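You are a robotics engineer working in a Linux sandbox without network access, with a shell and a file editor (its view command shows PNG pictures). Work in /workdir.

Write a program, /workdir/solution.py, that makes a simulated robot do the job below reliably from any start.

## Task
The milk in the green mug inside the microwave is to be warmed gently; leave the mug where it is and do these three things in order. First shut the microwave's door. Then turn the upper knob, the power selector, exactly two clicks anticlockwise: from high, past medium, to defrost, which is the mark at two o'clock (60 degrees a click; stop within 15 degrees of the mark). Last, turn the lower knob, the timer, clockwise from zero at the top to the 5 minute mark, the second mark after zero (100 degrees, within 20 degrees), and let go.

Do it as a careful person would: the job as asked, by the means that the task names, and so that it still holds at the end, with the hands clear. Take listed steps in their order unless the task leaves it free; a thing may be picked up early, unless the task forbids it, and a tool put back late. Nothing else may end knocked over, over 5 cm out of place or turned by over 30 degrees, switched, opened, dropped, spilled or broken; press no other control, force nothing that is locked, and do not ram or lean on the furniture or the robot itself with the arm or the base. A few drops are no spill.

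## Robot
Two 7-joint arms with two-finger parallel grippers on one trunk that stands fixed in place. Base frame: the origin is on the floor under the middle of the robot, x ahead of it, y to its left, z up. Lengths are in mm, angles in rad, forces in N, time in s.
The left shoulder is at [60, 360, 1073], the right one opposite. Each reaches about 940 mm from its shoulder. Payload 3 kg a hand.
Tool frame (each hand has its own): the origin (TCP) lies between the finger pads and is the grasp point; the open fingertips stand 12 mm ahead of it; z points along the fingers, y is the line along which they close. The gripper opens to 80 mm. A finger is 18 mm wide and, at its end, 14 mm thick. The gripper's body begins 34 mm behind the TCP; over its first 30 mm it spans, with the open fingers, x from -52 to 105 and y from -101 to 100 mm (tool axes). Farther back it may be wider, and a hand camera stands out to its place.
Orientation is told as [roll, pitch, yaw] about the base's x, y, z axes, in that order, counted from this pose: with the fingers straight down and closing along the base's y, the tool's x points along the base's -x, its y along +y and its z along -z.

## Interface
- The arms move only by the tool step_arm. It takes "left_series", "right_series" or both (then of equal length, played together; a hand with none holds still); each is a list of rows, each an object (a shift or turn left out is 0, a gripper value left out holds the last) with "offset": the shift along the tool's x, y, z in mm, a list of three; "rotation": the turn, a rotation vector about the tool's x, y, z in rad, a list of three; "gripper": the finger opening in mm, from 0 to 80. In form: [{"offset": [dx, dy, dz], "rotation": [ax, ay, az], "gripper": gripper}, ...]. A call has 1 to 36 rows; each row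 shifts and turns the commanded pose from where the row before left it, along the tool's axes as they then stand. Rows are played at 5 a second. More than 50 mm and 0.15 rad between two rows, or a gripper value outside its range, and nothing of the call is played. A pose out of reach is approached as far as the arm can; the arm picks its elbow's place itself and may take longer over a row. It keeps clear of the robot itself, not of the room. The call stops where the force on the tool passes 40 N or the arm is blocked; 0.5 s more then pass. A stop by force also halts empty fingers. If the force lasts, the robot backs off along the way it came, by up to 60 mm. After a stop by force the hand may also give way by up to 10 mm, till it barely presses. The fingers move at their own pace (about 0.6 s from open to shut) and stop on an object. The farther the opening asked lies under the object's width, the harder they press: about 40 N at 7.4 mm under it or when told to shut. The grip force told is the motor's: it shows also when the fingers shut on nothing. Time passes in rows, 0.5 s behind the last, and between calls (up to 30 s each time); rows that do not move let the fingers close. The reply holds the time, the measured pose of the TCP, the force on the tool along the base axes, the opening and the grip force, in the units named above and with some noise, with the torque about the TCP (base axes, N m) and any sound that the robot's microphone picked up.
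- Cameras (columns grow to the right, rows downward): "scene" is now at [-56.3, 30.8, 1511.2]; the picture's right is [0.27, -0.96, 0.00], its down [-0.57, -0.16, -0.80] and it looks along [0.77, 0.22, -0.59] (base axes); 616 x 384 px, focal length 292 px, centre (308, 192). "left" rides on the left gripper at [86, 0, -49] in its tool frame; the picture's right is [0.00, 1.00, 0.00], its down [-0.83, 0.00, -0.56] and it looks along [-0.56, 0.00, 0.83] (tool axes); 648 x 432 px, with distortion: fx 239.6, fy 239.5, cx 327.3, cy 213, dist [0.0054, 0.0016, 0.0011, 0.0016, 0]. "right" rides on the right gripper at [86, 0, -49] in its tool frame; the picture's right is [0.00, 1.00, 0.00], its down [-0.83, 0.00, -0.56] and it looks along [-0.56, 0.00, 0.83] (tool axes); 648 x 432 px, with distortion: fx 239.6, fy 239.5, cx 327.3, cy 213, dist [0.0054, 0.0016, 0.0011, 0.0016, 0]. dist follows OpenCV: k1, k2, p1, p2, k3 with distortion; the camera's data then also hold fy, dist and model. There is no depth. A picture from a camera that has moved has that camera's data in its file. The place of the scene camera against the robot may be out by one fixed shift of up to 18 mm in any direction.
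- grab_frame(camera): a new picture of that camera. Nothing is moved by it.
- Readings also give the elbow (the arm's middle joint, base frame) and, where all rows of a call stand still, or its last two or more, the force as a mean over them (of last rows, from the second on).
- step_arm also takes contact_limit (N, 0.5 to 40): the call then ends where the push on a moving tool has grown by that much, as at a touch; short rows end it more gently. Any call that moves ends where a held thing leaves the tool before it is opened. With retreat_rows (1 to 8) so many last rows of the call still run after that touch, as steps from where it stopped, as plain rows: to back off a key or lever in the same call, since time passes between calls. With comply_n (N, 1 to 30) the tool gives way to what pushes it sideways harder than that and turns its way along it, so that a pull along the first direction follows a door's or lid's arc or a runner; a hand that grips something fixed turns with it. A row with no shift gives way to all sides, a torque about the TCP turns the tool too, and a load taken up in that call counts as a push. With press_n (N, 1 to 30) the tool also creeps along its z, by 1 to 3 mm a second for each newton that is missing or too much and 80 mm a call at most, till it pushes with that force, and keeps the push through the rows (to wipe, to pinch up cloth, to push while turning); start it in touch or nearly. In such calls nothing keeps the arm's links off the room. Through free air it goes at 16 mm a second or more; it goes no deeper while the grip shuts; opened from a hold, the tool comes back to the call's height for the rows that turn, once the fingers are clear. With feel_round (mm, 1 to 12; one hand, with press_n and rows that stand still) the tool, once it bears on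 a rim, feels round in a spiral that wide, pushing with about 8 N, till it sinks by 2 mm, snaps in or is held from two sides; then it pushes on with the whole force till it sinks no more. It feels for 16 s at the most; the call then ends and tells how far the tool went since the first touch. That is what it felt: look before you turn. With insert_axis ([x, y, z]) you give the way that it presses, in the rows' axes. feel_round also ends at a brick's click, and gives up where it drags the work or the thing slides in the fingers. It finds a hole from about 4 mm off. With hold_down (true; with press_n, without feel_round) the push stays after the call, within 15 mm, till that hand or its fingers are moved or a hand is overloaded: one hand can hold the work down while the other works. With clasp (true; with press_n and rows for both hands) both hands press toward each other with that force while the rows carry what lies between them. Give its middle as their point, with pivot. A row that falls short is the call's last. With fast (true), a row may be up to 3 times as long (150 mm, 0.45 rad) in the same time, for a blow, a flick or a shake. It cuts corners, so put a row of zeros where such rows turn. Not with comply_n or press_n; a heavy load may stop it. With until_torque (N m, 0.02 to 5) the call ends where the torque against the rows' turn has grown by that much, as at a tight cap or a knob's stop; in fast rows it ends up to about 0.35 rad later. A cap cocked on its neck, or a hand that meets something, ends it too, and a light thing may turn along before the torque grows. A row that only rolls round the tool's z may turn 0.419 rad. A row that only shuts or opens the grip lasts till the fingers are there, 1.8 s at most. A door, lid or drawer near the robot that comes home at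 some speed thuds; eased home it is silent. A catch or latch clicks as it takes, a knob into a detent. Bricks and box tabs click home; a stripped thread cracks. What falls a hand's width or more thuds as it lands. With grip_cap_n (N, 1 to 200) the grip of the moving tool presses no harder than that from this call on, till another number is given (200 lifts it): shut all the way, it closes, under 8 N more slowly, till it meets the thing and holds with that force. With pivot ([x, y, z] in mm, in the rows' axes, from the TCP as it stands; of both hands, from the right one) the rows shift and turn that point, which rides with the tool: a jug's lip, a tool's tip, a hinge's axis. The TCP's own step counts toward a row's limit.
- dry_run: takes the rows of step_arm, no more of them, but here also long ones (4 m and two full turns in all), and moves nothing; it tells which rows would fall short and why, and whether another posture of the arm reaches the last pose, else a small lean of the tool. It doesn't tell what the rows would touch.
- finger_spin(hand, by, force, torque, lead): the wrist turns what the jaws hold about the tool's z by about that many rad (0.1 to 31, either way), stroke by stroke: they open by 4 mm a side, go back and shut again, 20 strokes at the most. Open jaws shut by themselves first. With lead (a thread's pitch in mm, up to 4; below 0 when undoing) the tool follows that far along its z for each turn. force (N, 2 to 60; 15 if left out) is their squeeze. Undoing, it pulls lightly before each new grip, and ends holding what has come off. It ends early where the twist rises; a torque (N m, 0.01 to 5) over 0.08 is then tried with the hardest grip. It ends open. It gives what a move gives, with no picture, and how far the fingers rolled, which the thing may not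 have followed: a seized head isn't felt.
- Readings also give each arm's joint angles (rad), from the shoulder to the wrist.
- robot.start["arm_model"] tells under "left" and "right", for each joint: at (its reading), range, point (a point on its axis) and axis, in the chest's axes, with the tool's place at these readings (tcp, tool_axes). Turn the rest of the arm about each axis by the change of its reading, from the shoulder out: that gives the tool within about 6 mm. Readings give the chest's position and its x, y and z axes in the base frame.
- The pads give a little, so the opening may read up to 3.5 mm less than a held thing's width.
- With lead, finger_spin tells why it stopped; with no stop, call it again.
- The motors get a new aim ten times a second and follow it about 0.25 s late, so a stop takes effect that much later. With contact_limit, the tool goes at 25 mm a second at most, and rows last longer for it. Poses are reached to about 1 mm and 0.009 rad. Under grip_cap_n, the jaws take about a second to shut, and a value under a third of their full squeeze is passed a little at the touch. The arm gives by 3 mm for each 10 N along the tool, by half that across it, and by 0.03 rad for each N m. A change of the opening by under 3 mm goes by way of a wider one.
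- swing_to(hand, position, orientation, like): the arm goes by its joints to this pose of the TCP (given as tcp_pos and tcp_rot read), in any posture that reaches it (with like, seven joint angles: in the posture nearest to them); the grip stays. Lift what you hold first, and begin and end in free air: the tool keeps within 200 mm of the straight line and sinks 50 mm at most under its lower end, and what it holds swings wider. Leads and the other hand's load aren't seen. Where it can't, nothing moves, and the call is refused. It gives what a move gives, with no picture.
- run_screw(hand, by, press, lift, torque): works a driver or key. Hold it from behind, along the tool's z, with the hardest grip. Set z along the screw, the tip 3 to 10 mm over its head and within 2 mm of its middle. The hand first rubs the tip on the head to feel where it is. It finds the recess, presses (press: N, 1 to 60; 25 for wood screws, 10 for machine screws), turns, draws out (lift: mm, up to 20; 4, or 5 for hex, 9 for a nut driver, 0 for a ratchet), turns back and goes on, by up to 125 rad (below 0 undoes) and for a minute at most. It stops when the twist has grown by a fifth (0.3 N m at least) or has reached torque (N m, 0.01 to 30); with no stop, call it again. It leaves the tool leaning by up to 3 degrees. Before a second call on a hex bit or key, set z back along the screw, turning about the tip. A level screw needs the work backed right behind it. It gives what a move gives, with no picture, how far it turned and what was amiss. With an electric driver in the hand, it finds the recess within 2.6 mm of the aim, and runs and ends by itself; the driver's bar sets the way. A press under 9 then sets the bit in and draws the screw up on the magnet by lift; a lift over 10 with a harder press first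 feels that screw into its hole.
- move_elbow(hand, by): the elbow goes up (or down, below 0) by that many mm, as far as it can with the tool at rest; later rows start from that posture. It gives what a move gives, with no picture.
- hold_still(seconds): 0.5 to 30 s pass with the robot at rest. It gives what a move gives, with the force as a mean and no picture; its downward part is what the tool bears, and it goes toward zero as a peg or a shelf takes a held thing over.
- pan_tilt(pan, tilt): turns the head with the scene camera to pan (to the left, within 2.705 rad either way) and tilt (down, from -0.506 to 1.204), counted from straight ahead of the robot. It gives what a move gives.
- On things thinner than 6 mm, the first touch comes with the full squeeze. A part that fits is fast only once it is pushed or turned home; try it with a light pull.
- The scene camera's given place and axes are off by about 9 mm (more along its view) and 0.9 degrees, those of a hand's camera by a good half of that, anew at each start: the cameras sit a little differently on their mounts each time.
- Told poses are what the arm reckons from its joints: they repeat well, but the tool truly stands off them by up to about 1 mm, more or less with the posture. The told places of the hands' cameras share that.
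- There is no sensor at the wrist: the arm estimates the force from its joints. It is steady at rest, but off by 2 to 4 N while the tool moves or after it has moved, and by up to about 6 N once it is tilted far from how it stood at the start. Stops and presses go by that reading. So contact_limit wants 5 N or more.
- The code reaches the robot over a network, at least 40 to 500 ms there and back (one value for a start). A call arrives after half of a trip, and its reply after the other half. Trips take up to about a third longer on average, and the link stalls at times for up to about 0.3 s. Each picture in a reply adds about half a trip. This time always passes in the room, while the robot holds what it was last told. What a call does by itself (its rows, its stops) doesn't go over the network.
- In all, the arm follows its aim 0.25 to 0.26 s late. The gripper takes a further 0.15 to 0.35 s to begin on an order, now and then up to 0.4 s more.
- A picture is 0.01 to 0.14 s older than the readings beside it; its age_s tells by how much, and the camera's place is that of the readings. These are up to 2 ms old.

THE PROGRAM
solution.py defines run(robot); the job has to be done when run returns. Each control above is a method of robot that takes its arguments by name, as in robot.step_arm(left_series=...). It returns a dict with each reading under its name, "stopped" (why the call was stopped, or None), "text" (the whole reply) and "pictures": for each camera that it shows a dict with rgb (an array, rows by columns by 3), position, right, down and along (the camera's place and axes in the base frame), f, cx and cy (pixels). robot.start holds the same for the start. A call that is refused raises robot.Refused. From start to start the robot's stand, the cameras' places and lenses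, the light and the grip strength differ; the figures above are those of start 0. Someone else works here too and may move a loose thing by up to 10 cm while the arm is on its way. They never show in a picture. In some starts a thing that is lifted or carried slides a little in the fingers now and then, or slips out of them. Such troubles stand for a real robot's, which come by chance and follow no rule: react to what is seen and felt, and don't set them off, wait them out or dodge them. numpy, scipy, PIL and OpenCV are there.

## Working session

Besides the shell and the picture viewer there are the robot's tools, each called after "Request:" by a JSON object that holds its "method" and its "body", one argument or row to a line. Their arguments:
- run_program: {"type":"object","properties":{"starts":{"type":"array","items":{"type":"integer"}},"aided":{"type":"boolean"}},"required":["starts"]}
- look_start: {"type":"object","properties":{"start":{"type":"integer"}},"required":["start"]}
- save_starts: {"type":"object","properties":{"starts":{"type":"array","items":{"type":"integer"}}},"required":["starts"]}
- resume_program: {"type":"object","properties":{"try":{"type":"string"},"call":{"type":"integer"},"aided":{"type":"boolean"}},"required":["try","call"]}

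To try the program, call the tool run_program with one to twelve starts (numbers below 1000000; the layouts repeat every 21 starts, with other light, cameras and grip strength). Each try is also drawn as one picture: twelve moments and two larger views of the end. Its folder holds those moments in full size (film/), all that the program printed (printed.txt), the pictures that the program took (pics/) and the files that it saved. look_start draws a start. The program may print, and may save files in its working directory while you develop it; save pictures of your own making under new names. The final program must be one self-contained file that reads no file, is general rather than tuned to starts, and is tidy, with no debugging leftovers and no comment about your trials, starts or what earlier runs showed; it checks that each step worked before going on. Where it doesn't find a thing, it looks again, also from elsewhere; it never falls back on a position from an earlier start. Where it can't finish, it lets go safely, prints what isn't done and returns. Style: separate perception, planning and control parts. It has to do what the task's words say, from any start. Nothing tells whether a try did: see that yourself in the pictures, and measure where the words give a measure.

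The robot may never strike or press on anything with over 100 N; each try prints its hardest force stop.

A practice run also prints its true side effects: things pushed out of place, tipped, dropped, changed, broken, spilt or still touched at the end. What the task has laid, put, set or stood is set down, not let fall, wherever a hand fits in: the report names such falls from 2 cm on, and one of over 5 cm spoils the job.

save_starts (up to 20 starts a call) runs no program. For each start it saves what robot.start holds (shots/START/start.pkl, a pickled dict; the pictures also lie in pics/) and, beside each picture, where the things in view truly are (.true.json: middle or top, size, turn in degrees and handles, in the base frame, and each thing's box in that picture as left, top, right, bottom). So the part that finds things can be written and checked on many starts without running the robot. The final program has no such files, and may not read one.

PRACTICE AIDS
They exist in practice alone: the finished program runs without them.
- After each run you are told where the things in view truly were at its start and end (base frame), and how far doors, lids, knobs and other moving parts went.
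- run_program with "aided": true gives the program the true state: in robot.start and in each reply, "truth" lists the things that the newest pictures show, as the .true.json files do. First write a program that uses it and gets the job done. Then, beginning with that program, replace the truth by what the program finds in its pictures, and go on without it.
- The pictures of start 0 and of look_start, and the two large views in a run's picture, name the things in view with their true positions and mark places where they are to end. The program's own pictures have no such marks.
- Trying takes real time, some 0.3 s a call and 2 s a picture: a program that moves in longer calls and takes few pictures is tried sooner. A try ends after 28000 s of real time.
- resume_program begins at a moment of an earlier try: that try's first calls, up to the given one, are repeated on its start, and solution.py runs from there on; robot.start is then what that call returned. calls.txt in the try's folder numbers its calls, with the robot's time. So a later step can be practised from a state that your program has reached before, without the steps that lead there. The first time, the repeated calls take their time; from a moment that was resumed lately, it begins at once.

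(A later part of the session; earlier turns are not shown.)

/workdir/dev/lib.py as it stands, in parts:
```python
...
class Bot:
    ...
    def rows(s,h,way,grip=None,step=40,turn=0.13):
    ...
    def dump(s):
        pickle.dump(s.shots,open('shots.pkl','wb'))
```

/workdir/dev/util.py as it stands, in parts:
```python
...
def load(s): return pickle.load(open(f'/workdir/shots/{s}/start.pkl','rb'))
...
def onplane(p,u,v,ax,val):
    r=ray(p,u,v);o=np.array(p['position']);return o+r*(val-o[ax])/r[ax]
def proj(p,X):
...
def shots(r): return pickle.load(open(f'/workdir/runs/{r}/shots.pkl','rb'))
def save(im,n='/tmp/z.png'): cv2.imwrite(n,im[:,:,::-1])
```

Request:
{"method": "run_program", "body": {
  "starts": [2,7,9,11,13,16,23,28],
  "aided": true
}}

```text
start 2: the program ran to its end; ended at 141 s after 86 calls; force stops 0; side effects: none; picture: runs/007_start2/film.png
truly, at the start (base frame, mm): microwave door middle [565.0, 156.0, 991.0], turned to 70.0 degrees (shut 0.0, open 100.0); microwave power dial middle [708.0, -173.0, 1044.0], turned to 180.0 degrees (shut 0.0, open 180.0); microwave timer dial middle [708.0, -173.0, 947.0], turned to 0.0 degrees (shut 0.0, open 300.0); teaspoon middle [620.0, 450.0, 917.0], turned -80.0 degrees; mug middle [902.0, 30.0, 949.0], turned -90.0 degrees
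truly, at the end (base frame, mm): microwave door middle [736.0, 56.0, 991.0], turned to -0.0 degrees (shut 0.0, open 100.0); microwave power dial middle [708.0, -173.0, 1044.0], turned to 60.2 degrees (shut 0.0, open 180.0); microwave timer dial middle [708.0, -173.0, 947.0], turned to 108.6 degrees (shut 0.0, open 300.0); mug middle [916.0, 37.0, 949.0], turned -37.0 degrees; microwave turntable middle [902.0, 48.0, 898.0], turned to 1132.9 degrees (shut 0.0, open 90.0); teaspoon middle [620.0, 450.0, 917.0], turned -80.0 degrees
truly, parts that move: microwave door turns from 0 (shut) to 100 (open) degrees: 70 at the start, -0 to 70 on the way, -0 at the end; microwave power dial turns from 0 (shut) to 180 (open) degrees: 180 at the start, 60.2 to 180 on the way, 60.2 at the end; microwave timer dial turns from 0 (shut) to 300 (open) degrees: 0 at the start, 0 to 109.4 on the way, 108.6 at the end; microwave turntable turns from 0 (shut) to 90 (open) degrees: 0 at the start, 0 to 1132.9 on the way, 1132.9 at the end

start 7: the program ran to its end; ended at 138 s after 86 calls; force stops 0; side effects: none; picture: runs/007_start7/film.png
truly, at the start (base frame, mm): microwave door middle [615.0, 156.0, 991.0], turned to 70.0 degrees (shut 0.0, open 100.0); microwave power dial middle [758.0, -174.0, 1044.0], turned to 180.0 degrees (shut 0.0, open 180.0); microwave timer dial middle [758.0, -174.0, 947.0], turned to 0.0 degrees (shut 0.0, open 300.0)
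truly, at the end (base frame, mm): microwave door middle [786.0, 56.0, 991.0], turned to -0.0 degrees (shut 0.0, open 100.0); microwave power dial middle [758.0, -174.0, 1044.0], turned to 59.7 degrees (shut 0.0, open 180.0); microwave timer dial middle [758.0, -174.0, 947.0], turned to 108.9 degrees (shut 0.0, open 300.0); mug middle [968.0, 55.0, 949.0], turned 25.0 degrees; microwave turntable middle [952.0, 47.0, 898.0], turned to 1194.6 degrees (shut 0.0, open 90.0)
truly, parts that move: microwave door turns from 0 (shut) to 100 (open) degrees: 70 at the start, -0 to 70 on the way, -0 at the end; microwave power dial turns from 0 (shut) to 180 (open) degrees: 180 at the start, 59.7 to 180 on the way, 59.7 at the end; microwave timer dial turns from 0 (shut) to 300 (open) degrees: 0 at the start, 0 to 109.6 on the way, 108.9 at the end; microwave turntable turns from 0 (shut) to 90 (open) degrees: 0 at the start, 0 to 1194.6 on the way, 1194.6 at the end

start 9: the program ran to its end; ended at 158 s after 86 calls; force stops 0; side effects: none; picture: runs/007_start9/film.png
truly, at the start (base frame, mm): microwave door middle [565.0, 156.0, 991.0], turned to 70.0 degrees (shut 0.0, open 100.0); microwave power dial middle [708.0, -174.0, 1044.0], turned to 180.0 degrees (shut 0.0, open 180.0); microwave timer dial middle [708.0, -174.0, 947.0], turned to 0.0 degrees (shut 0.0, open 300.0); teaspoon middle [620.0, 450.0, 917.0], turned -80.0 degrees
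truly, at the end (base frame, mm): microwave door middle [736.0, 56.0, 991.0], turned to -0.0 degrees (shut 0.0, open 100.0); microwave power dial middle [708.0, -174.0, 1044.0], turned to 59.6 degrees (shut 0.0, open 180.0); microwave timer dial middle [708.0, -174.0, 947.0], turned to 106.5 degrees (shut 0.0, open 300.0); mug middle [884.0, 50.0, 949.0], turned 173.0 degrees; microwave turntable middle [902.0, 47.0, 898.0], turned to 1342.8 degrees (shut 0.0, open 90.0); teaspoon middle [620.0, 450.0, 917.0], turned -80.0 degrees
truly, parts that move: microwave door turns from 0 (shut) to 100 (open) degrees: 70 at the start, -0 to 70 on the way, -0 at the end; microwave power dial turns from 0 (shut) to 180 (open) degrees: 180 at the start, 59.6 to 180 on the way, 59.6 at the end; microwave timer dial turns from 0 (shut) to 300 (open) degrees: 0 at the start, 0 to 107.4 on the way, 106.5 at the end; microwave turntable turns from 0 (shut) to 90 (open) degrees: 0 at the start, 0 to 1342.8 on the way, 1342.8 at the end

start 11: the program ran to its end; ended at 134 s after 86 calls; force stops 0; side effects: none; picture: runs/007_start11/film.png
truly, at the start (base frame, mm): microwave door middle [565.0, 156.0, 991.0], turned to 70.0 degrees (shut 0.0, open 100.0); microwave power dial middle [708.0, -173.0, 1044.0], turned to 180.0 degrees (shut 0.0, open 180.0); microwave timer dial middle [708.0, -173.0, 947.0], turned to 0.0 degrees (shut 0.0, open 300.0); teaspoon middle [620.0, 450.0, 917.0], turned -80.0 degrees; mug middle [902.0, 30.0, 949.0], turned -90.0 degrees
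truly, at the end (base frame, mm): microwave door middle [736.0, 56.0, 991.0], turned to -0.0 degrees (shut 0.0, open 100.0); microwave power dial middle [708.0, -173.0, 1044.0], turned to 59.3 degrees (shut 0.0, open 180.0); microwave timer dial middle [708.0, -173.0, 947.0], turned to 109.6 degrees (shut 0.0, open 300.0); mug middle [910.0, 32.0, 949.0], turned -61.0 degrees; microwave turntable middle [902.0, 48.0, 898.0], turned to 1109.2 degrees (shut 0.0, open 90.0); teaspoon middle [620.0, 450.0, 917.0], turned -80.0 degrees
truly, parts that move: microwave door turns from 0 (shut) to 100 (open) degrees: 70 at the start, -0 to 70 on the way, -0 at the end; microwave power dial turns from 0 (shut) to 180 (open) degrees: 180 at the start, 59.3 to 180 on the way, 59.3 at the end; microwave timer dial turns from 0 (shut) to 300 (open) degrees: 0 at the start, 0 to 110.3 on the way, 109.6 at the end; microwave turntable turns from 0 (shut) to 90 (open) degrees: 0 at the start, 0 to 1109.2 on the way, 1109.2 at the end

start 13: the program ran to its end; ended at 133 s after 86 calls; force stops 0; side effects: none; picture: runs/007_start13/film.png
truly, at the start (base frame, mm): microwave door middle [615.0, 156.0, 991.0], turned to 70.0 degrees (shut 0.0, open 100.0); microwave power dial middle [758.0, -173.0, 1044.0], turned to 180.0 degrees (shut 0.0, open 180.0); microwave timer dial middle [758.0, -173.0, 947.0], turned to 0.0 degrees (shut 0.0, open 300.0)
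truly, at the end (base frame, mm): microwave door middle [786.0, 56.0, 991.0], turned to -0.0 degrees (shut 0.0, open 100.0); microwave power dial middle [758.0, -173.0, 1044.0], turned to 60.3 degrees (shut 0.0, open 180.0); microwave timer dial middle [758.0, -173.0, 947.0], turned to 109.0 degrees (shut 0.0, open 300.0); mug middle [951.0, 30.0, 949.0], turned -93.0 degrees; microwave turntable middle [952.0, 48.0, 898.0], turned to 1077.5 degrees (shut 0.0, open 90.0)
truly, parts that move: microwave door turns from 0 (shut) to 100 (open) degrees: 70 at the start, -0 to 70 on the way, -0 at the end; microwave power dial turns from 0 (shut) to 180 (open) degrees: 180 at the start, 60.3 to 180 on the way, 60.3 at the end; microwave timer dial turns from 0 (shut) to 300 (open) degrees: 0 at the start, 0 to 109.7 on the way, 109 at the end; microwave turntable turns from 0 (shut) to 90 (open) degrees: 0 at the start, 0 to 1077.5 on the way, 1077.5 at the end

start 16: the program ran to its end; ended at 143 s after 86 calls; force stops 0; side effects: none; picture: runs/007_start16/film.png
truly, at the start (base frame, mm): microwave door middle [615.0, 156.0, 991.0], turned to 70.0 degrees (shut 0.0, open 100.0); microwave power dial middle [758.0, -173.0, 1044.0], turned to 180.0 degrees (shut 0.0, open 180.0); microwave timer dial middle [758.0, -173.0, 947.0], turned to 0.0 degrees (shut 0.0, open 300.0)
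truly, at the end (base frame, mm): microwave door middle [786.0, 56.0, 991.0], turned to -0.0 degrees (shut 0.0, open 100.0); microwave power dial middle [758.0, -173.0, 1044.0], turned to 59.3 degrees (shut 0.0, open 180.0); microwave timer dial middle [758.0, -173.0, 947.0], turned to 109.5 degrees (shut 0.0, open 300.0); mug middle [967.0, 38.0, 949.0], turned -33.0 degrees; microwave turntable middle [952.0, 48.0, 898.0], turned to 1137.2 degrees (shut 0.0, open 90.0)
truly, parts that move: microwave door turns from 0 (shut) to 100 (open) degrees: 70 at the start, -0 to 70 on the way, -0 at the end; microwave power dial turns from 0 (shut) to 180 (open) degrees: 180 at the start, 59.3 to 180 on the way, 59.3 at the end; microwave timer dial turns from 0 (shut) to 300 (open) degrees: 0 at the start, 0 to 110.4 on the way, 109.5 at the end; microwave turntable turns from 0 (shut) to 90 (open) degrees: 0 at the start, 0 to 1137.2 on the way, 1137.2 at the end

start 23: the program ran to its end; ended at 137 s after 86 calls; force stops 0; side effects: none; picture: runs/007_start23/film.png
truly, at the start (base frame, mm): microwave door middle [565.0, 156.0, 991.0], turned to 70.0 degrees (shut 0.0, open 100.0); microwave power dial middle [708.0, -173.0, 1044.0], turned to 180.0 degrees (shut 0.0, open 180.0); microwave timer dial middle [708.0, -173.0, 947.0], turned to 0.0 degrees (shut 0.0, open 300.0); mug middle [902.0, 30.0, 949.0], turned -90.0 degrees; microwave turntable middle [902.0, 48.0, 898.0], turned to 0.0 degrees (shut 0.0, open 90.0); teaspoon middle [620.0, 450.0, 917.0], turned -80.0 degrees
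truly, at the end (base frame, mm): microwave door middle [736.0, 56.0, 991.0], turned to -0.0 degrees (shut 0.0, open 100.0); microwave power dial middle [708.0, -173.0, 1044.0], turned to 60.2 degrees (shut 0.0, open 180.0); microwave timer dial middle [708.0, -173.0, 947.0], turned to 109.4 degrees (shut 0.0, open 300.0); mug middle [908.0, 31.0, 949.0], turned -70.0 degrees; microwave turntable middle [902.0, 48.0, 898.0], turned to 1099.9 degrees (shut 0.0, open 90.0); teaspoon middle [620.0, 450.0, 917.0], turned -80.0 degrees
truly, parts that move: microwave door turns from 0 (shut) to 100 (open) degrees: 70 at the start, -0 to 70 on the way, -0 at the end; microwave power dial turns from 0 (shut) to 180 (open) degrees: 180 at the start, 60.2 to 180 on the way, 60.2 at the end; microwave timer dial turns from 0 (shut) to 300 (open) degrees: 0 at the start, 0 to 110.1 on the way, 109.4 at the end; microwave turntable turns from 0 (shut) to 90 (open) degrees: 0 at the start, 0 to 1099.9 on the way, 1099.9 at the end

start 28: the program ran to its end; ended at 162 s after 86 calls; force stops 0; side effects: none; picture: runs/007_start28/film.png
truly, at the start (base frame, mm): microwave door middle [615.0, 156.0, 991.0], turned to 70.0 degrees (shut 0.0, open 100.0); microwave power dial middle [758.0, -174.0, 1044.0], turned to 180.0 degrees (shut 0.0, open 180.0); microwave timer dial middle [758.0, -174.0, 947.0], turned to 0.0 degrees (shut 0.0, open 300.0); teaspoon middle [670.0, 450.0, 917.0], turned -80.0 degrees; kettle switch middle [914.0, 412.0, 948.0], turned to 0.0 degrees (shut 0.0, open 14.0); kettle lid middle [1011.0, 464.0, 1125.0], turned to -0.0 degrees (shut 0.0, open 82.0); mug middle [952.0, 29.0, 949.0], turned -90.0 degrees
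truly, at the end (base frame, mm): microwave door middle [786.0, 56.0, 991.0], turned to -0.0 degrees (shut 0.0, open 100.0); microwave power dial middle [758.0, -174.0, 1044.0], turned to 59.7 degrees (shut 0.0, open 180.0); microwave timer dial middle [758.0, -174.0, 947.0], turned to 107.5 degrees (shut 0.0, open 300.0); mug middle [940.0, 61.0, 949.0], turned 131.0 degrees; microwave turntable middle [952.0, 47.0, 898.0], turned to 1300.9 degrees (shut 0.0, open 90.0)
truly, parts that move: microwave door turns from 0 (shut) to 100 (open) degrees: 70 at the start, -0 to 70 on the way, -0 at the end; microwave power dial turns from 0 (shut) to 180 (open) degrees: 180 at the start, 59.7 to 180 on the way, 59.7 at the end; microwave timer dial turns from 0 (shut) to 300 (open) degrees: 0 at the start, 0 to 108.6 on the way, 107.5 at the end; kettle switch turns from 0 (shut) to 14 (open) degrees: 0 at the start, 0 to 0 on the way, 0 at the end; kettle lid turns from 0 (shut) to 82 (open) degrees: -0 at the start, -0 to -0 on the way, -0 at the end; microwave turntable turns from 0 (shut) to 90 (open) degrees: 0 at the start, 0 to 1300.9 on the way, 1300.9 at the end
```

```bash
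cd /workdir/dev; cat > per.py <<'E'
import itertools
from dataclasses import dataclass, field, replace

import cv2
import numpy as np
from scipy.spatial.transform import Rotation

X, Y, Z = np.eye(3)


def turn(axis, degrees):
    return Rotation.from_rotvec(np.radians(degrees) * np.asarray(axis, float)).as_matrix()

G = dict(HALF_WIDTH=228., TOP=127., BOTTOM=-127., DEPTH=345., THICK=28., SEAM=-117.5,
         WR=-60., WL=186., WT=82., WB=-82., CR=-106., CL=200., CB=-95., CT=104., KR0=20.5, KR1=19.5, KH=22., GAP=1.5, BB=-121.)
KNOBS = {"power": np.array([0, -173.5, 53]), "timer": np.array([0, -173.5, -44])}


class Outline:
    """Sample points on the appliance's edges."""

    def __init__(self, g):
        self.rows = []
        w, top, bottom, t, deep = g['HALF_WIDTH'], g['TOP'], g['BOTTOM'], g['THICK'], g['DEPTH']
        door_end, panel_end = g['SEAM'] + g['GAP'], g['SEAM'] - g['GAP']
        self.frame("cavity", t, g['CR'], g['CL'], g['CB'], g['CT'], inside=1, trim=16)
        self.frame("window", 0, g['WR'], g['WL'], g['WB'], g['WT'], inside=-1, door=True)
        self.frame("windowin", t, g['WR'], g['WL'], g['WB'], g['WT'], inside=-1, door=True)
        self.frame("door", 0, door_end, w, bottom, top, door=True)
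        self.line("door", (t, door_end, top), (t, w, top), door=True)
        self.line("door", (t, door_end, bottom), (t, w, bottom), door=True)
        self.line("door", (t, door_end, bottom), (t, door_end, top), door=True)
        self.frame("panel", 0, -w, panel_end, bottom, top)
        self.line("case", (t, -w, top), (t, w, top))
        self.line("case", (t, panel_end, g['BB']), (t, w, g['BB']), bright=Z)
        self.line("case", (deep, -w, top), (deep, w, top))
        for side in (-w, w):
            self.line("case", (t, side, top), (deep, side, top))
        for name, centre in KNOBS.items():
            for angle in np.arange(0, 360, 12):
                out = turn(X, angle) @ Z
                along = np.cross(X, out)
                self.rows.append((name, centre + g['KR0'] * out, along, -out, out, False))
                self.rows.append((name, centre + g['KR1'] * out - g['KH'] * X, along, -out, -out, False))
        self.part, self.point, self.along, self.bright, self.facing, self.on_door = map(np.array, zip(*self.rows))
        self.boxes = [((t + 1.5, -w + 1.5, bottom + 8), (deep - 1.5, w - 1.5, top - 1.5), False),
                      ((1.5, -w + 1.5, bottom + 1.5), (t + 2, panel_end - 1.5, top - 1.5), False),
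                      ((1.5, door_end + 1.5, bottom + 1.5), (t - 1.5, w - 1.5, top - 1.5), True),
                      ((-47, -98, -85), (-29, -80, 85), True)]

    def line(self, part, a, b, bright=(0, 0, 0), door=False, trim=6):
        a, b = np.array(a, float), np.array(b, float)
        length = np.linalg.norm(b - a)
        along = (b - a) / length
        for s in np.linspace(trim, length - trim, round(length / 10)):
            self.rows.append((part, a + s * along, along, np.array(bright, float), np.zeros(3), door))

    def frame(self, part, x, right, left, low, high, inside=0, **options):
        self.line(part, (x, right, low), (x, left, low), inside * Z, **options)
        self.line(part, (x, right, high), (x, left, high), -inside * Z, **options)
        self.line(part, (x, right, low), (x, right, high), inside * Y, **options)
        self.line(part, (x, left, low), (x, left, high), -inside * Y, **options)


OUTLINE = Outline(G)
HINGE = np.array([0, 228., 0])
CAMERAS = ("scene", "left", "right")


@dataclass
class Estimate:
    values: np.ndarray  # x y z yaw door + mounts

    def copy(self):
        return Estimate(self.values.copy())

    def mount(self, camera):
        i = 5 + 6 * CAMERAS.index(camera)
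        return self.values[i:i + 6]

    def placement(self, door=False):
        R, t = turn(Z, self.values[3]), self.values[:3]
        if door:
            D = turn(Z, -self.values[4])
            return R @ D, t + R @ (HINGE - D @ HINGE)
        return R, t

    def place(self, vectors, on_door, shift=1):
        (R, t), (Rd, td) = self.placement(), self.placement(True)
        return np.where(on_door[:, None], vectors @ Rd.T + shift * td, vectors @ R.T + shift * t)


class View:
    def __init__(self, camera, picture, tool=None, opening=None):
        self.camera = camera
        self.rgb = np.asarray(picture["rgb"])
        self.grey = self.rgb.astype(np.float32).mean(axis=2)
        self.origin = np.array(picture["position"], float)
        self.axes = np.array([picture[k] for k in ("right", "down", "along")], float)
        self.focal = np.array([picture["f"], picture.get("fy", picture["f"])])
        self.centre = np.array([picture["cx"], picture["cy"]])
        self.dist = np.array(picture.get("dist", np.zeros(5)), float)
        self.usable = np.zeros(self.grey.shape, np.uint8)
        self.usable[4:-4, 4:-4] = 1
        if tool is not None:
            self.mask_fingers(tool, opening)
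        self.smooth = cv2.GaussianBlur(self.grey, (0, 0), 0.8)

    def mask_fingers(self, tool, opening):
        p, A = tool
        for side in (-1, 1):
            corners = [(x, side * (opening / 2 + y), z) for x in (-16, 16)
                       for y, z in ((-8, 16), (20, 16), (-8, -12), (5, -40), (48, -40))]
            pixels, _ = self.project(p + np.array(corners) @ A.T, np.zeros(6))
            cv2.fillConvexPoly(self.usable, cv2.convexHull(pixels.astype(np.int32)), 0)
        self.usable[-45:] = 0

    def project(self, points, mount):
        axes = Rotation.from_rotvec(np.radians(mount[3:])).as_matrix() @ self.axes
        local = (points - self.origin - mount[:3] @ self.axes) @ axes.T
        depth = local[..., 2]
        x, y = local[..., 0] / np.maximum(depth, 1), local[..., 1] / np.maximum(depth, 1)
        k1, k2, p1, p2, k3 = self.dist
        r2 = np.minimum(x * x + y * y, 9)
        scale = 1 + r2 * (k1 + r2 * (k2 + r2 * k3))
        u = x * scale + 2 * p1 * x * y + p2 * (r2 + 2 * x * x)
        v = y * scale + 2 * p2 * x * y + p1 * (r2 + 2 * y * y)
        return np.stack([u, v], -1) * self.focal + self.centre, depth

    def lookup(self, image, pixels):
        pixels = pixels.astype(np.float32)
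        flat = pixels.reshape(len(pixels), -1, 2)
        return cv2.remap(image, flat[..., 0], flat[..., 1], cv2.INTER_LINEAR).reshape(pixels.shape[:-1])


@dataclass
class Edges:
    index: np.ndarray
    point: np.ndarray
    pixel: np.ndarray
    normal: np.ndarray
    signed: np.ndarray


def visible_edges(view, est, clip=True):
    o = OUTLINE
    mount = est.mount(view.camera)
    points = est.place(o.point, o.on_door)
    keep = np.einsum("ij,ij->i", est.place(o.facing, o.on_door, 0), view.origin - points) >= 0
    for low, high, on_door in o.boxes:
        R, t = est.placement(on_door)
        eye, rays = (view.origin - t) @ R, (points - view.origin) @ R + 1e-9
        a, b = (low - eye) / rays, (high - eye) / rays
        enter, leave = np.minimum(a, b).max(axis=1), np.maximum(a, b).min(axis=1)
        keep &= ~((enter < leave) & (enter < 1) & (leave > 0))
    pixels, depth = view.project(points, mount)
    along = view.project(points + est.place(o.along, o.on_door, 0), mount)[0] - pixels
    bright = view.project(points + est.place(o.bright, o.on_door, 0), mount)[0] - pixels
    normal = along[:, ::-1] * [1, -1] / np.maximum(np.linalg.norm(along, axis=1, keepdims=True), 1e-9)
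    side = np.einsum("ij,ij->i", normal, bright)
    normal[side < 0] *= -1
    keep &= depth > 30
    if clip:
        keep &= view.lookup(view.usable, np.clip(pixels, -9, 9999)) > 0
    index = np.flatnonzero(keep)
    return Edges(index, points[index], pixels[index], normal[index], o.bright[index].any(axis=1))


FAINT = 0.012


def match_edges(view, edges, reach):
    """offset along the normal to the likeliest edge, and its clarity"""
    steps = np.arange(-reach - 1, reach + 1.01, 0.5)
    along = edges.normal[:, ::-1] * [1, -1]
    grid = (edges.pixel[:, None, None] + steps[None, :, None, None] * edges.normal[:, None, None]
            + np.arange(-3, 4)[None, None, :, None] * along[:, None, None])
    profile = view.lookup(view.smooth, grid).mean(axis=2)
    slope = (profile[:, 2:] - profile[:, :-2]) / (profile.mean(axis=1, keepdims=True) + 20)
    slope = np.where(edges.signed[:, None], slope, np.abs(slope))
    before, middle, after = slope[:, :-2], slope[:, 1:-1], slope[:, 2:]
    steps = steps[2:-2]
    clarity = np.where((middle >= before) & (middle > after) & (middle > 0), middle ** 2 / (middle ** 2 + FAINT ** 2), 0)
    best = np.argmax(clarity * np.abs(middle) ** 0.25 * np.exp(-(steps / reach) ** 2), axis=1)
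    pick = np.arange(len(best)), best
    bend = np.minimum(before[pick] - 2 * middle[pick] + after[pick], -1e-9)
    return steps[best] + np.clip(0.25 * (before[pick] - after[pick]) / bend, -0.5, 0.5), clarity[pick]


SPREAD = np.r_[100, 100, 100, 20, 30, [14] * 3, [0.8] * 3, [4] * 3, [0.4] * 3, [4] * 3, [0.4] * 3]


def refine(views, start, reaches=(8, 6, 4, 3, 2.5, 2.5), spread=SPREAD, prior=None, detail=False):
    est = start.copy()
    prior = np.r_[start.values[:5], np.zeros(18)] if prior is None else prior
    for reach in reaches:
        slopes, offsets, weights, det = [], [], [], []
        for view in views:
            edges = visible_edges(view, est)
            if len(edges.index) == 0:
                continue
            offset, clarity = match_edges(view, edges, reach)
            J = np.zeros((len(offset), len(spread)))
            first = 5 + 6 * CAMERAS.index(view.camera)
            for i in [*range(5), *range(first, first + 6)]:
                nudged = est.copy()
                nudged.values[i] += 0.01
                points = nudged.place(OUTLINE.point[edges.index], OUTLINE.on_door[edges.index])
                J[:, i] = np.einsum("ij,ij->i", view.project(points, nudged.mount(view.camera))[0] - edges.pixel, edges.normal) / 0.01
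            slopes.append(J); offsets.append(offset); weights.append(clarity); det.append((view, edges))
        J, offset, clarity = np.vstack(slopes), np.concatenate(offsets), np.concatenate(weights)
        step = np.zeros(len(spread))
        for _ in range(4):
            weight = 0.2 * clarity / (1 + ((offset - J @ step) / (0.35 * reach)) ** 2)
            step = np.linalg.solve(J.T @ (J * weight[:, None]) + np.diag(spread ** -2.0),
                                   J.T @ (weight * offset) + (prior - est.values) / spread ** 2)
        est.values += step
    if detail:
        return est, J, offset - J @ step, weight, det
    return est


def support(view, est, parts=None):
    edges = visible_edges(view, est)
    if len(edges.index) == 0:
        return 0.0
    offset, clarity = match_edges(view, edges, 4)
    fits = clarity * np.exp(-(offset / 1.5) ** 2)
    chosen = np.ones(len(fits), bool) if parts is None else np.isin(OUTLINE.part[edges.index], parts)
    return float(fits[chosen].sum() / max(chosen.sum(), 20))
E
cat > data.py <<'E'
import glob, per
from util import *
RUNS=sorted(r.split('/')[-1] for r in glob.glob('/workdir/runs/00[67]_*'))
def mk(p): return per.View(p['cam'],p,p.get('pose'),p.get('opening'))
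def tr(p):
    return {t['name'].split()[1]:t for t in p['truth'] if t['name'].startswith('microwave')}
def true_est(S,i):
    x=tr(S[0])['door']['pivot'][0]
    s=S[i]; t=tr(s); v=np.zeros(23); v[:5]=[x,0,991,0,t['door']['now'] if 'door' in t else 0]
    return per.Estimate(v)
def draw(view,est,k=2):
    im=cv2.resize(view.rgb,None,fx=k,fy=k,interpolation=cv2.INTER_CUBIC)
    m=cv2.resize(view.usable,None,fx=k,fy=k)==0; im[m]=im[m]*0.7
    e=per.visible_edges(view,est); off,cl=per.match_edges(view,e,4)
    for p,o,c in zip(e.pixel,off,cl):
        good=c*np.exp(-(o/1.5)**2)>0.5
        cv2.circle(im,tuple(np.round((p+0.5)*k-0.5).astype(int)),2 if k>1 else 1,(0,255,0) if good else (255,0,0),-1)
    out=np.zeros((432*k,648*k,3),np.uint8); out[:im.shape[0],:im.shape[1]]=im
    return out
def grid(ims,n=2):
    ims=list(ims)
    while len(ims)%n: ims.append(ims[0]*0)
    return np.vstack([np.hstack(ims[i:i+n]) for i in range(0,len(ims),n)])
E
python3 -c "
from data import *
import time
S=shots('007_start7'); print([(i,s['cam'],s['tag']) for i,s in enumerate(S)])
ims=[]
for idx in [[0],[3,4,5,6,7],[12,13,14,15,16]]:
    V=[mk(S[i]) for i in idx]; t=time.time(); e=per.refine(V,true_est(S,idx[0])); print(e.values,time.time()-t,[round(per.support(v,e),2) for v in V])
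    for i,v in zip(idx,V):
        if i in (0,4,6,14): ims.append(draw(v,e)[:700,:1000])
save(grid(ims))
"
```

```text
[(0, 'scene', 'A'), (1, 'left', 'A'), (2, 'right', 'A'), (3, 'right', 'B1'), (4, 'right', 'B2'), (5, 'right', 'B3'), (6, 'left', 'C1'), (7, 'left', 'C2'), (8, 'left', 'ajar'), (9, 'right', 'ajar'), (10, 'left', 'shut'), (11, 'scene', 'shut'), (12, 'right', 'D0'), (13, 'right', 'D1'), (14, 'right', 'D2'), (15, 'right', 'D3'), (16, 'right', 'D4'), (17, 'right', 'KP'), (18, 'right', 'KT'), (19, 'right', 'KP'), (20, 'right', 'KP'), (21, 'right', 'KT'), (22, 'right', 'KT'), (23, 'right', 'KT'), (24, 'right', 'end')]
[774.67 -12.07 974.35  -0.5   69.85  -0.24  -0.25  -0.21   0.09  -0.28   0.47   0.     0.     0.     0.     0.     0.     0.     0.     0.     0.     0.     0.  ] 0.03153729438781738 [0.78]
[775.96   4.28 986.69   0.15  69.43   0.     0.     0.     0.     0.     0.     0.93  -4.71   0.79   0.15   0.02   0.69   0.92  -3.62  -2.64   0.35   0.3    0.1 ] 0.10987234115600586 [0.66, 0.65, 0.59, 0.65, 0.64]
[775.17   0.36 990.43   0.08  -0.93   0.     0.     0.     0.     0.     0.     0.     0.     0.     0.     0.     0.     2.01  -2.04  -7.42  -0.02  -0.13  -0.21] 0.08805966377258301 [0.7, 0.59, 0.5, 0.59, 0.62]
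```

View /tmp/z.png

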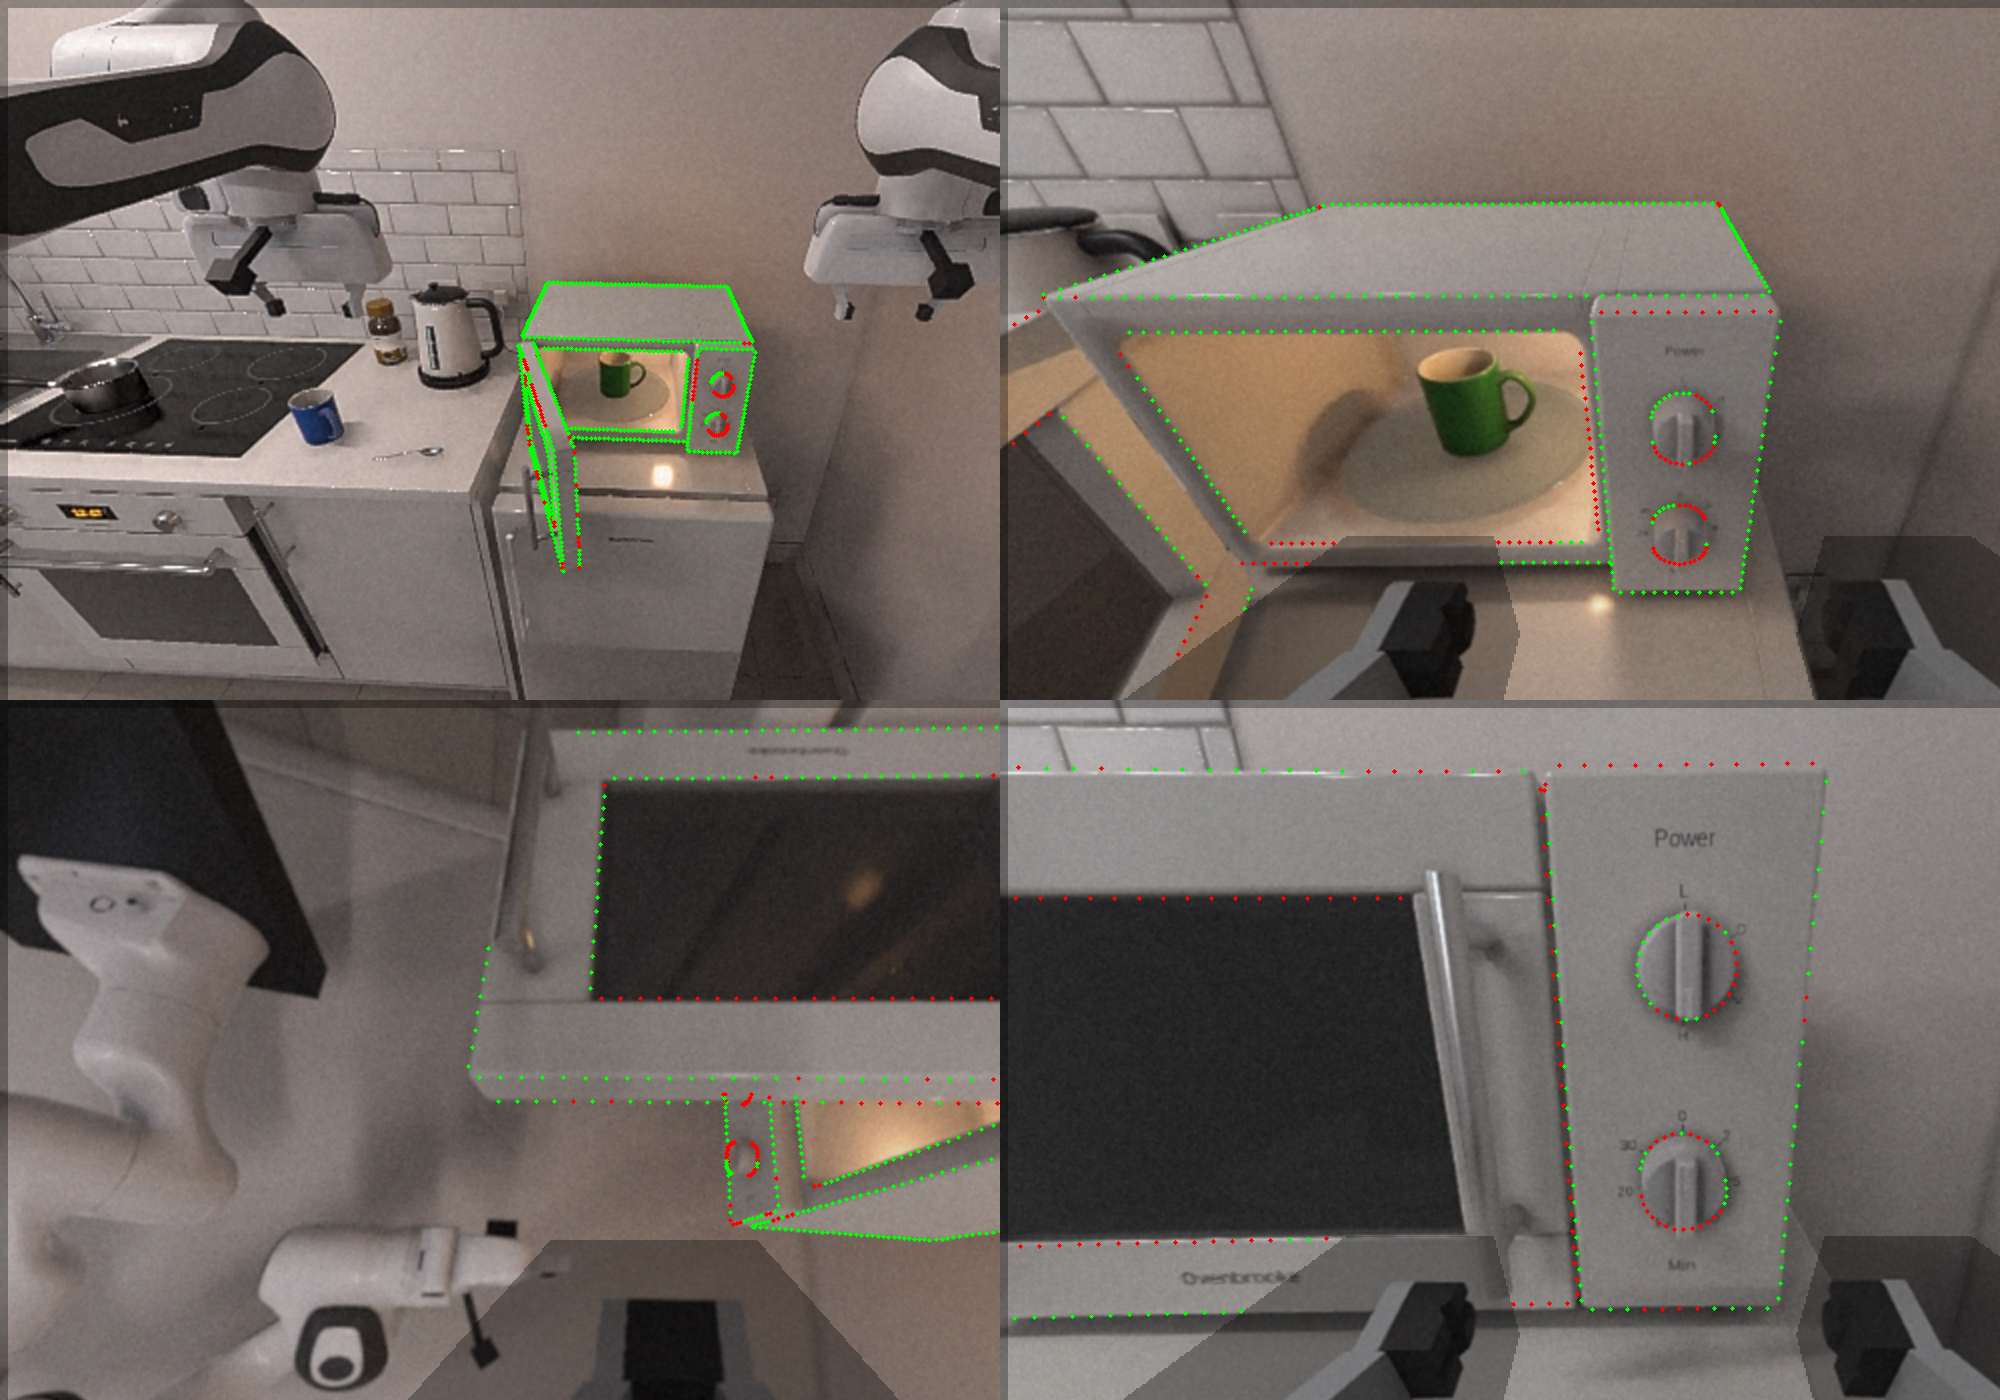

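```bash
cd /workdir/dev; python3 - <<'E'
s=open('per.py').read()
s=s.replace("GAP=1.5, BB=-121.)","GAP=1.5, BB=-121., BEV=1.0, WX=0.3, CX=29., DTH=27., PT=127., CW=228., DL=228., KY=-173.5, KPZ=53., KTZ=-44., KX=0.)")
s=s.replace('''        self.frame("cavity", t,''','''        b=g['BEV']; dt=g['DTH']; pt=g['PT']; cw=g['CW']; dl=g['DL']
        self.frame("cavity", g['CX'],''')
s=s.replace('self.frame("window", 0,','self.frame("window", g["WX"],').replace('self.frame("windowin", t,','self.frame("windowin", dt,')
a=s.index('        self.frame("door", 0');e=s.index("        for name, centre in KNOBS")
s=s[:a]+'''        for z in (bottom, pt):
            self.line("door", (b, door_end, z), (b, dl, z), door=True)
            self.line("doorin", (dt, door_end, z), (dt, dl, z), door=True)
            self.line("panel", (b, -w, z), (b, panel_end, z))
        self.line("door", (b, dl, bottom), (b, dl, pt), door=True)
        self.line("seam", (b, door_end, bottom), (b, door_end, pt), door=True, bright=Y)
        self.line("doorin", (dt, door_end, bottom), (dt, door_end, pt), door=True)
        self.line("seamp", (b, panel_end, bottom), (b, panel_end, pt), bright=-Y)
        self.line("panel", (b, -w, bottom), (b, -w, pt))
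        self.line("case", (t, -cw, top), (t, cw, top))
        self.line("case", (t, panel_end, g['BB']), (t, cw, g['BB']), bright=Z)
        self.line("case", (deep, -cw, top), (deep, cw, top))
        for side in (-cw, cw):
            self.line("case", (t, side, top), (deep, side, top))
'''+s[e:]
s=s.replace("for name, centre in KNOBS.items():","for name, centre in (('power',np.array([g['KX'],g['KY'],g['KPZ']])),('timer',np.array([g['KX'],g['KY'],g['KTZ']]))):")
s=s.replace("""self.boxes = [((t + 1.5, -w + 1.5, bottom + 8), (deep - 1.5, w - 1.5, top - 1.5), False),
                      ((1.5, -w + 1.5, bottom + 1.5), (t + 2, panel_end - 1.5, top - 1.5), False),
                      ((1.5, door_end + 1.5, bottom + 1.5), (t - 1.5, w - 1.5, top - 1.5), True),""",
"""self.boxes = [((max(t,g['CX']) + 1, -cw + 1, g['BB'] + 1), (deep - 1, cw - 1, top - 1), False),
                      ((b+1, -w + 1, bottom + 1), (t + 2, panel_end - 1, pt - 1), False),
                      ((b+1, door_end + 1, bottom + 1), (dt - 1, dl - 1, pt - 1), True),""")
open('per.py','w').write(s)
E
cat > cal.py <<'E'
from data import *
import sys
keys=list(per.G); G=dict(per.G); G0=dict(G)
D=[]
for r in RUNS:
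    S=shots(r); items=[(mk(s),true_est(S,i).values[:5],s['tag']) for i,s in enumerate(S) if s['tag'] in ('A','B1','B2','B3','C1','C2','D0','D1','D2','D3','D4','end') and not (s['tag']=='A' and s['cam']!='scene')]
    for it in items:
        if it[2][0] in 'De': it[1][4]=0
        else: it[1][4]=70
    D.append([items,np.zeros(18)])
nk=len(keys)
for it,reach in enumerate([12,8,6,4,4,3,3,3,2.5,2.5,2.5]):
    per.OUTLINE=O=per.Outline(G)
    dO=[]
    for k in keys:
        g=dict(G); g[k]+=1e-4; o=per.Outline(g); dO.append((o.point-O.point)/1e-4 if len(o.point)==len(O.point) else O.point*0)
    N=nk+18*len(D); Hs=np.zeros((N,N)); bs=np.zeros(N); stat={}
    for ri,(items,m) in enumerate(D):
        for v,pose,tag in items:
            e=per.Estimate(np.r_[pose,m]); ed=per.visible_edges(v,e); off,cl=per.match_edges(v,ed,reach)
            J=np.zeros((len(off),N)); od=O.on_door[ed.index]
            for j in range(nk):
                J[:,j]=np.einsum('ij,ij->i',v.project(e.place(O.point[ed.index]+0.01*dO[j][ed.index],od),e.mount(v.camera))[0]-ed.pixel,ed.normal)/0.01
            c=per.CAMERAS.index(v.camera)
            for j in range(6):
                mm=e.mount(v.camera).copy(); mm[j]+=0.01
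                J[:,nk+18*ri+6*c+j]=np.einsum('ij,ij->i',v.project(ed.point,mm)[0]-ed.pixel,ed.normal)/0.01
            w=0.2*cl/(1+(off/(0.35*reach))**2)
            Hs+=J.T@(J*w[:,None]); bs+=J.T@(w*off)
            for p,o,c in zip(O.part[ed.index],off,cl): stat.setdefault((tag[0],p),[]).append(c*np.exp(-(o/1.5)**2))
    sp=np.r_[np.full(nk,5. if it>2 else 0.02),np.tile(per.SPREAD[5:],len(D))]
    for k in ('KY','KPZ','KTZ','KX'): sp[keys.index(k)]=0.05
    cur=np.r_[[G[k]-G0[k] for k in keys],np.concatenate([d[1] for d in D])]
    st=np.linalg.solve(Hs+np.diag(sp**-2),bs-cur/sp**2)
    for j,k in enumerate(keys): G[k]+=st[j]
    for ri,d in enumerate(D): d[1]=d[1]+st[nk+18*ri:nk+18*ri+18]
print({k:round(float(v),1) for k,v in G.items()})
M=np.array([d[1] for d in D]); print(M[:,12:]); print('mean',M.mean(0)); print('std',M.std(0))
print({f'{a}{b}':round(float(np.mean(v)),2) for (a,b),v in sorted(stat.items())})
pickle.dump(({k:float(v) for k,v in G.items()},dict(zip(RUNS,M))),open('cal.pkl','wb'))
E
python3 cal.py
```

```text
{'HALF_WIDTH': 228.4, 'TOP': 128.2, 'BOTTOM': -127.2, 'DEPTH': 355.5, 'THICK': 26.4, 'SEAM': -116.1, 'WR': -59.2, 'WL': 185.9, 'WT': 83.4, 'WB': -79.6, 'CR': -108.0, 'CL': 204.5, 'CB': -103.8, 'CT': 101.0, 'KR0': 19.3, 'KR1': 19.4, 'KH': 18.4, 'GAP': 2.1, 'BB': -121.3, 'BEV': 1.2, 'WX': 1.2, 'CX': 33.0, 'DTH': 27.8, 'PT': 125.1, 'CW': 227.5, 'DL': 230.4, 'KY': -173.4, 'KPZ': 53.1, 'KTZ': -44.0, 'KX': -0.0}
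[[  1.37   0.33  -2.23  -0.05  -0.42   0.34]
 [ -3.85   4.32   2.72   0.04  -0.03   0.45]
 [ -3.66   0.32  -3.04  -0.29  -0.08  -0.11]
 [ -4.41   1.05  -2.    -0.24  -0.16  -0.43]
 [  4.07   0.17  -1.1    0.03  -0.06   0.51]
 [ -1.79  -0.28  -2.68   0.54  -0.17   0.  ]
 [ -1.86   5.82   1.35  -0.    -0.22   0.29]
 [  5.25   2.87   7.16  -0.01   0.24   0.32]
 [  2.25  -0.63 -10.49  -0.12  -0.12  -0.24]
 [ -3.    -0.45  -4.82  -0.38   0.08   0.31]]
mean [ 0.26 -7.16 -5.08 -0.31 -0.2   0.21 -0.84 -0.23  1.13  0.12 -0.2  -0.06 -0.56  1.35 -1.51 -0.05 -0.09  0.14]
std [8.67 3.96 8.05 0.33 0.85 0.45 2.2  1.63 6.73 0.14 0.26 0.24 3.33 2.11 4.44 0.24 0.17 0.3 ]
{'Acase': 0.94, 'Acavity': 0.93, 'Adoor': 0.82, 'Adoorin': 0.73, 'Apanel': 0.9, 'Apower': 0.35, 'Aseam': 0.85, 'Aseamp': 0.59, 'Atimer': 0.33, 'Awindow': 0.74, 'Bcase': 0.88, 'Bcavity': 0.9, 'Bdoor': 0.68, 'Bdoorin': 0.77, 'Bpanel': 0.78, 'Bpower': 0.42, 'Bseamp': 0.68, 'Btimer': 0.23, 'Bwindowin': 0.76, 'Ccase': 0.9, 'Ccavity': 0.86, 'Cdoor': 0.73, 'Cdoorin': 0.87, 'Cpanel': 0.67, 'Cpower': 0.42, 'Cseam': 0.93, 'Cseamp': 0.05, 'Ctimer': 0.49, 'Cwindow': 0.94, 'Dcase': 0.78, 'Ddoor': 0.78, 'Ddoorin': 0.81, 'Dpanel': 0.71, 'Dpower': 0.59, 'Dseam': 0.89, 'Dseamp': 0.93, 'Dtimer': 0.45, 'Dwindow': 0.92, 'edoor': 0.96, 'epanel': 0.85, 'epower': 0.5, 'eseam': 0.94, 'eseamp': 0.91, 'etimer': 0.48, 'ewindow': 0.87}
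```

```bash
cd /workdir/dev; python3 -c "
from data import *
G,M=pickle.load(open('cal.pkl','rb')); per.OUTLINE=per.Outline(G)
ims=[]
for r in ['007_start7','007_start2','007_start16']:
  S=shots(r)
  for i,kn in ((13,'power'),(14,'timer'),(15,'power'),(20,'power'),(23,'timer')):
    v=mk(S[i]); e=true_est(S,i); e.values[5:]=M[r]; e.values[4]=0
    c=v.project(e.values[:3]+per.KNOBS[kn]-[15,0,0],e.mount('right'))
    k=5 if i<17 else 3; h=190//k
    u0,v0=(c[0]-h).astype(int)
    im=cv2.resize(v.rgb[v0:v0+2*h,u0:u0+2*h],None,fx=k,fy=k,interpolation=cv2.INTER_CUBIC); im=cv2.normalize(im,None,0,255,cv2.NORM_MINMAX)
    P=lambda X: tuple(np.round((v.project(e.values[:3]+X,e.mount('right'))[0]-[u0,v0]+0.5)*k-0.5).astype(int))
    for a in range(0,360,15):
        o=per.turn(per.X,a)@per.Z
        cv2.circle(im,P(per.KNOBS[kn]+20*o),1,(255,0,0),-1); cv2.circle(im,P(per.KNOBS[kn]+19*o-[21,0,0]),1,(0,255,0),-1)
    A=per.turn(per.X,tr(S[i])[kn]['now'])
    for sy in (-4.5,4.5):
        for sz in (-19,-10,0,10,19): cv2.circle(im,P(per.KNOBS[kn]+A@[-32,sy,sz]),1,(0,0,255),-1)
    ims.append(cv2.resize(im,(380,380)))
save(grid(ims,5))
"
```

```text
(no output)
```

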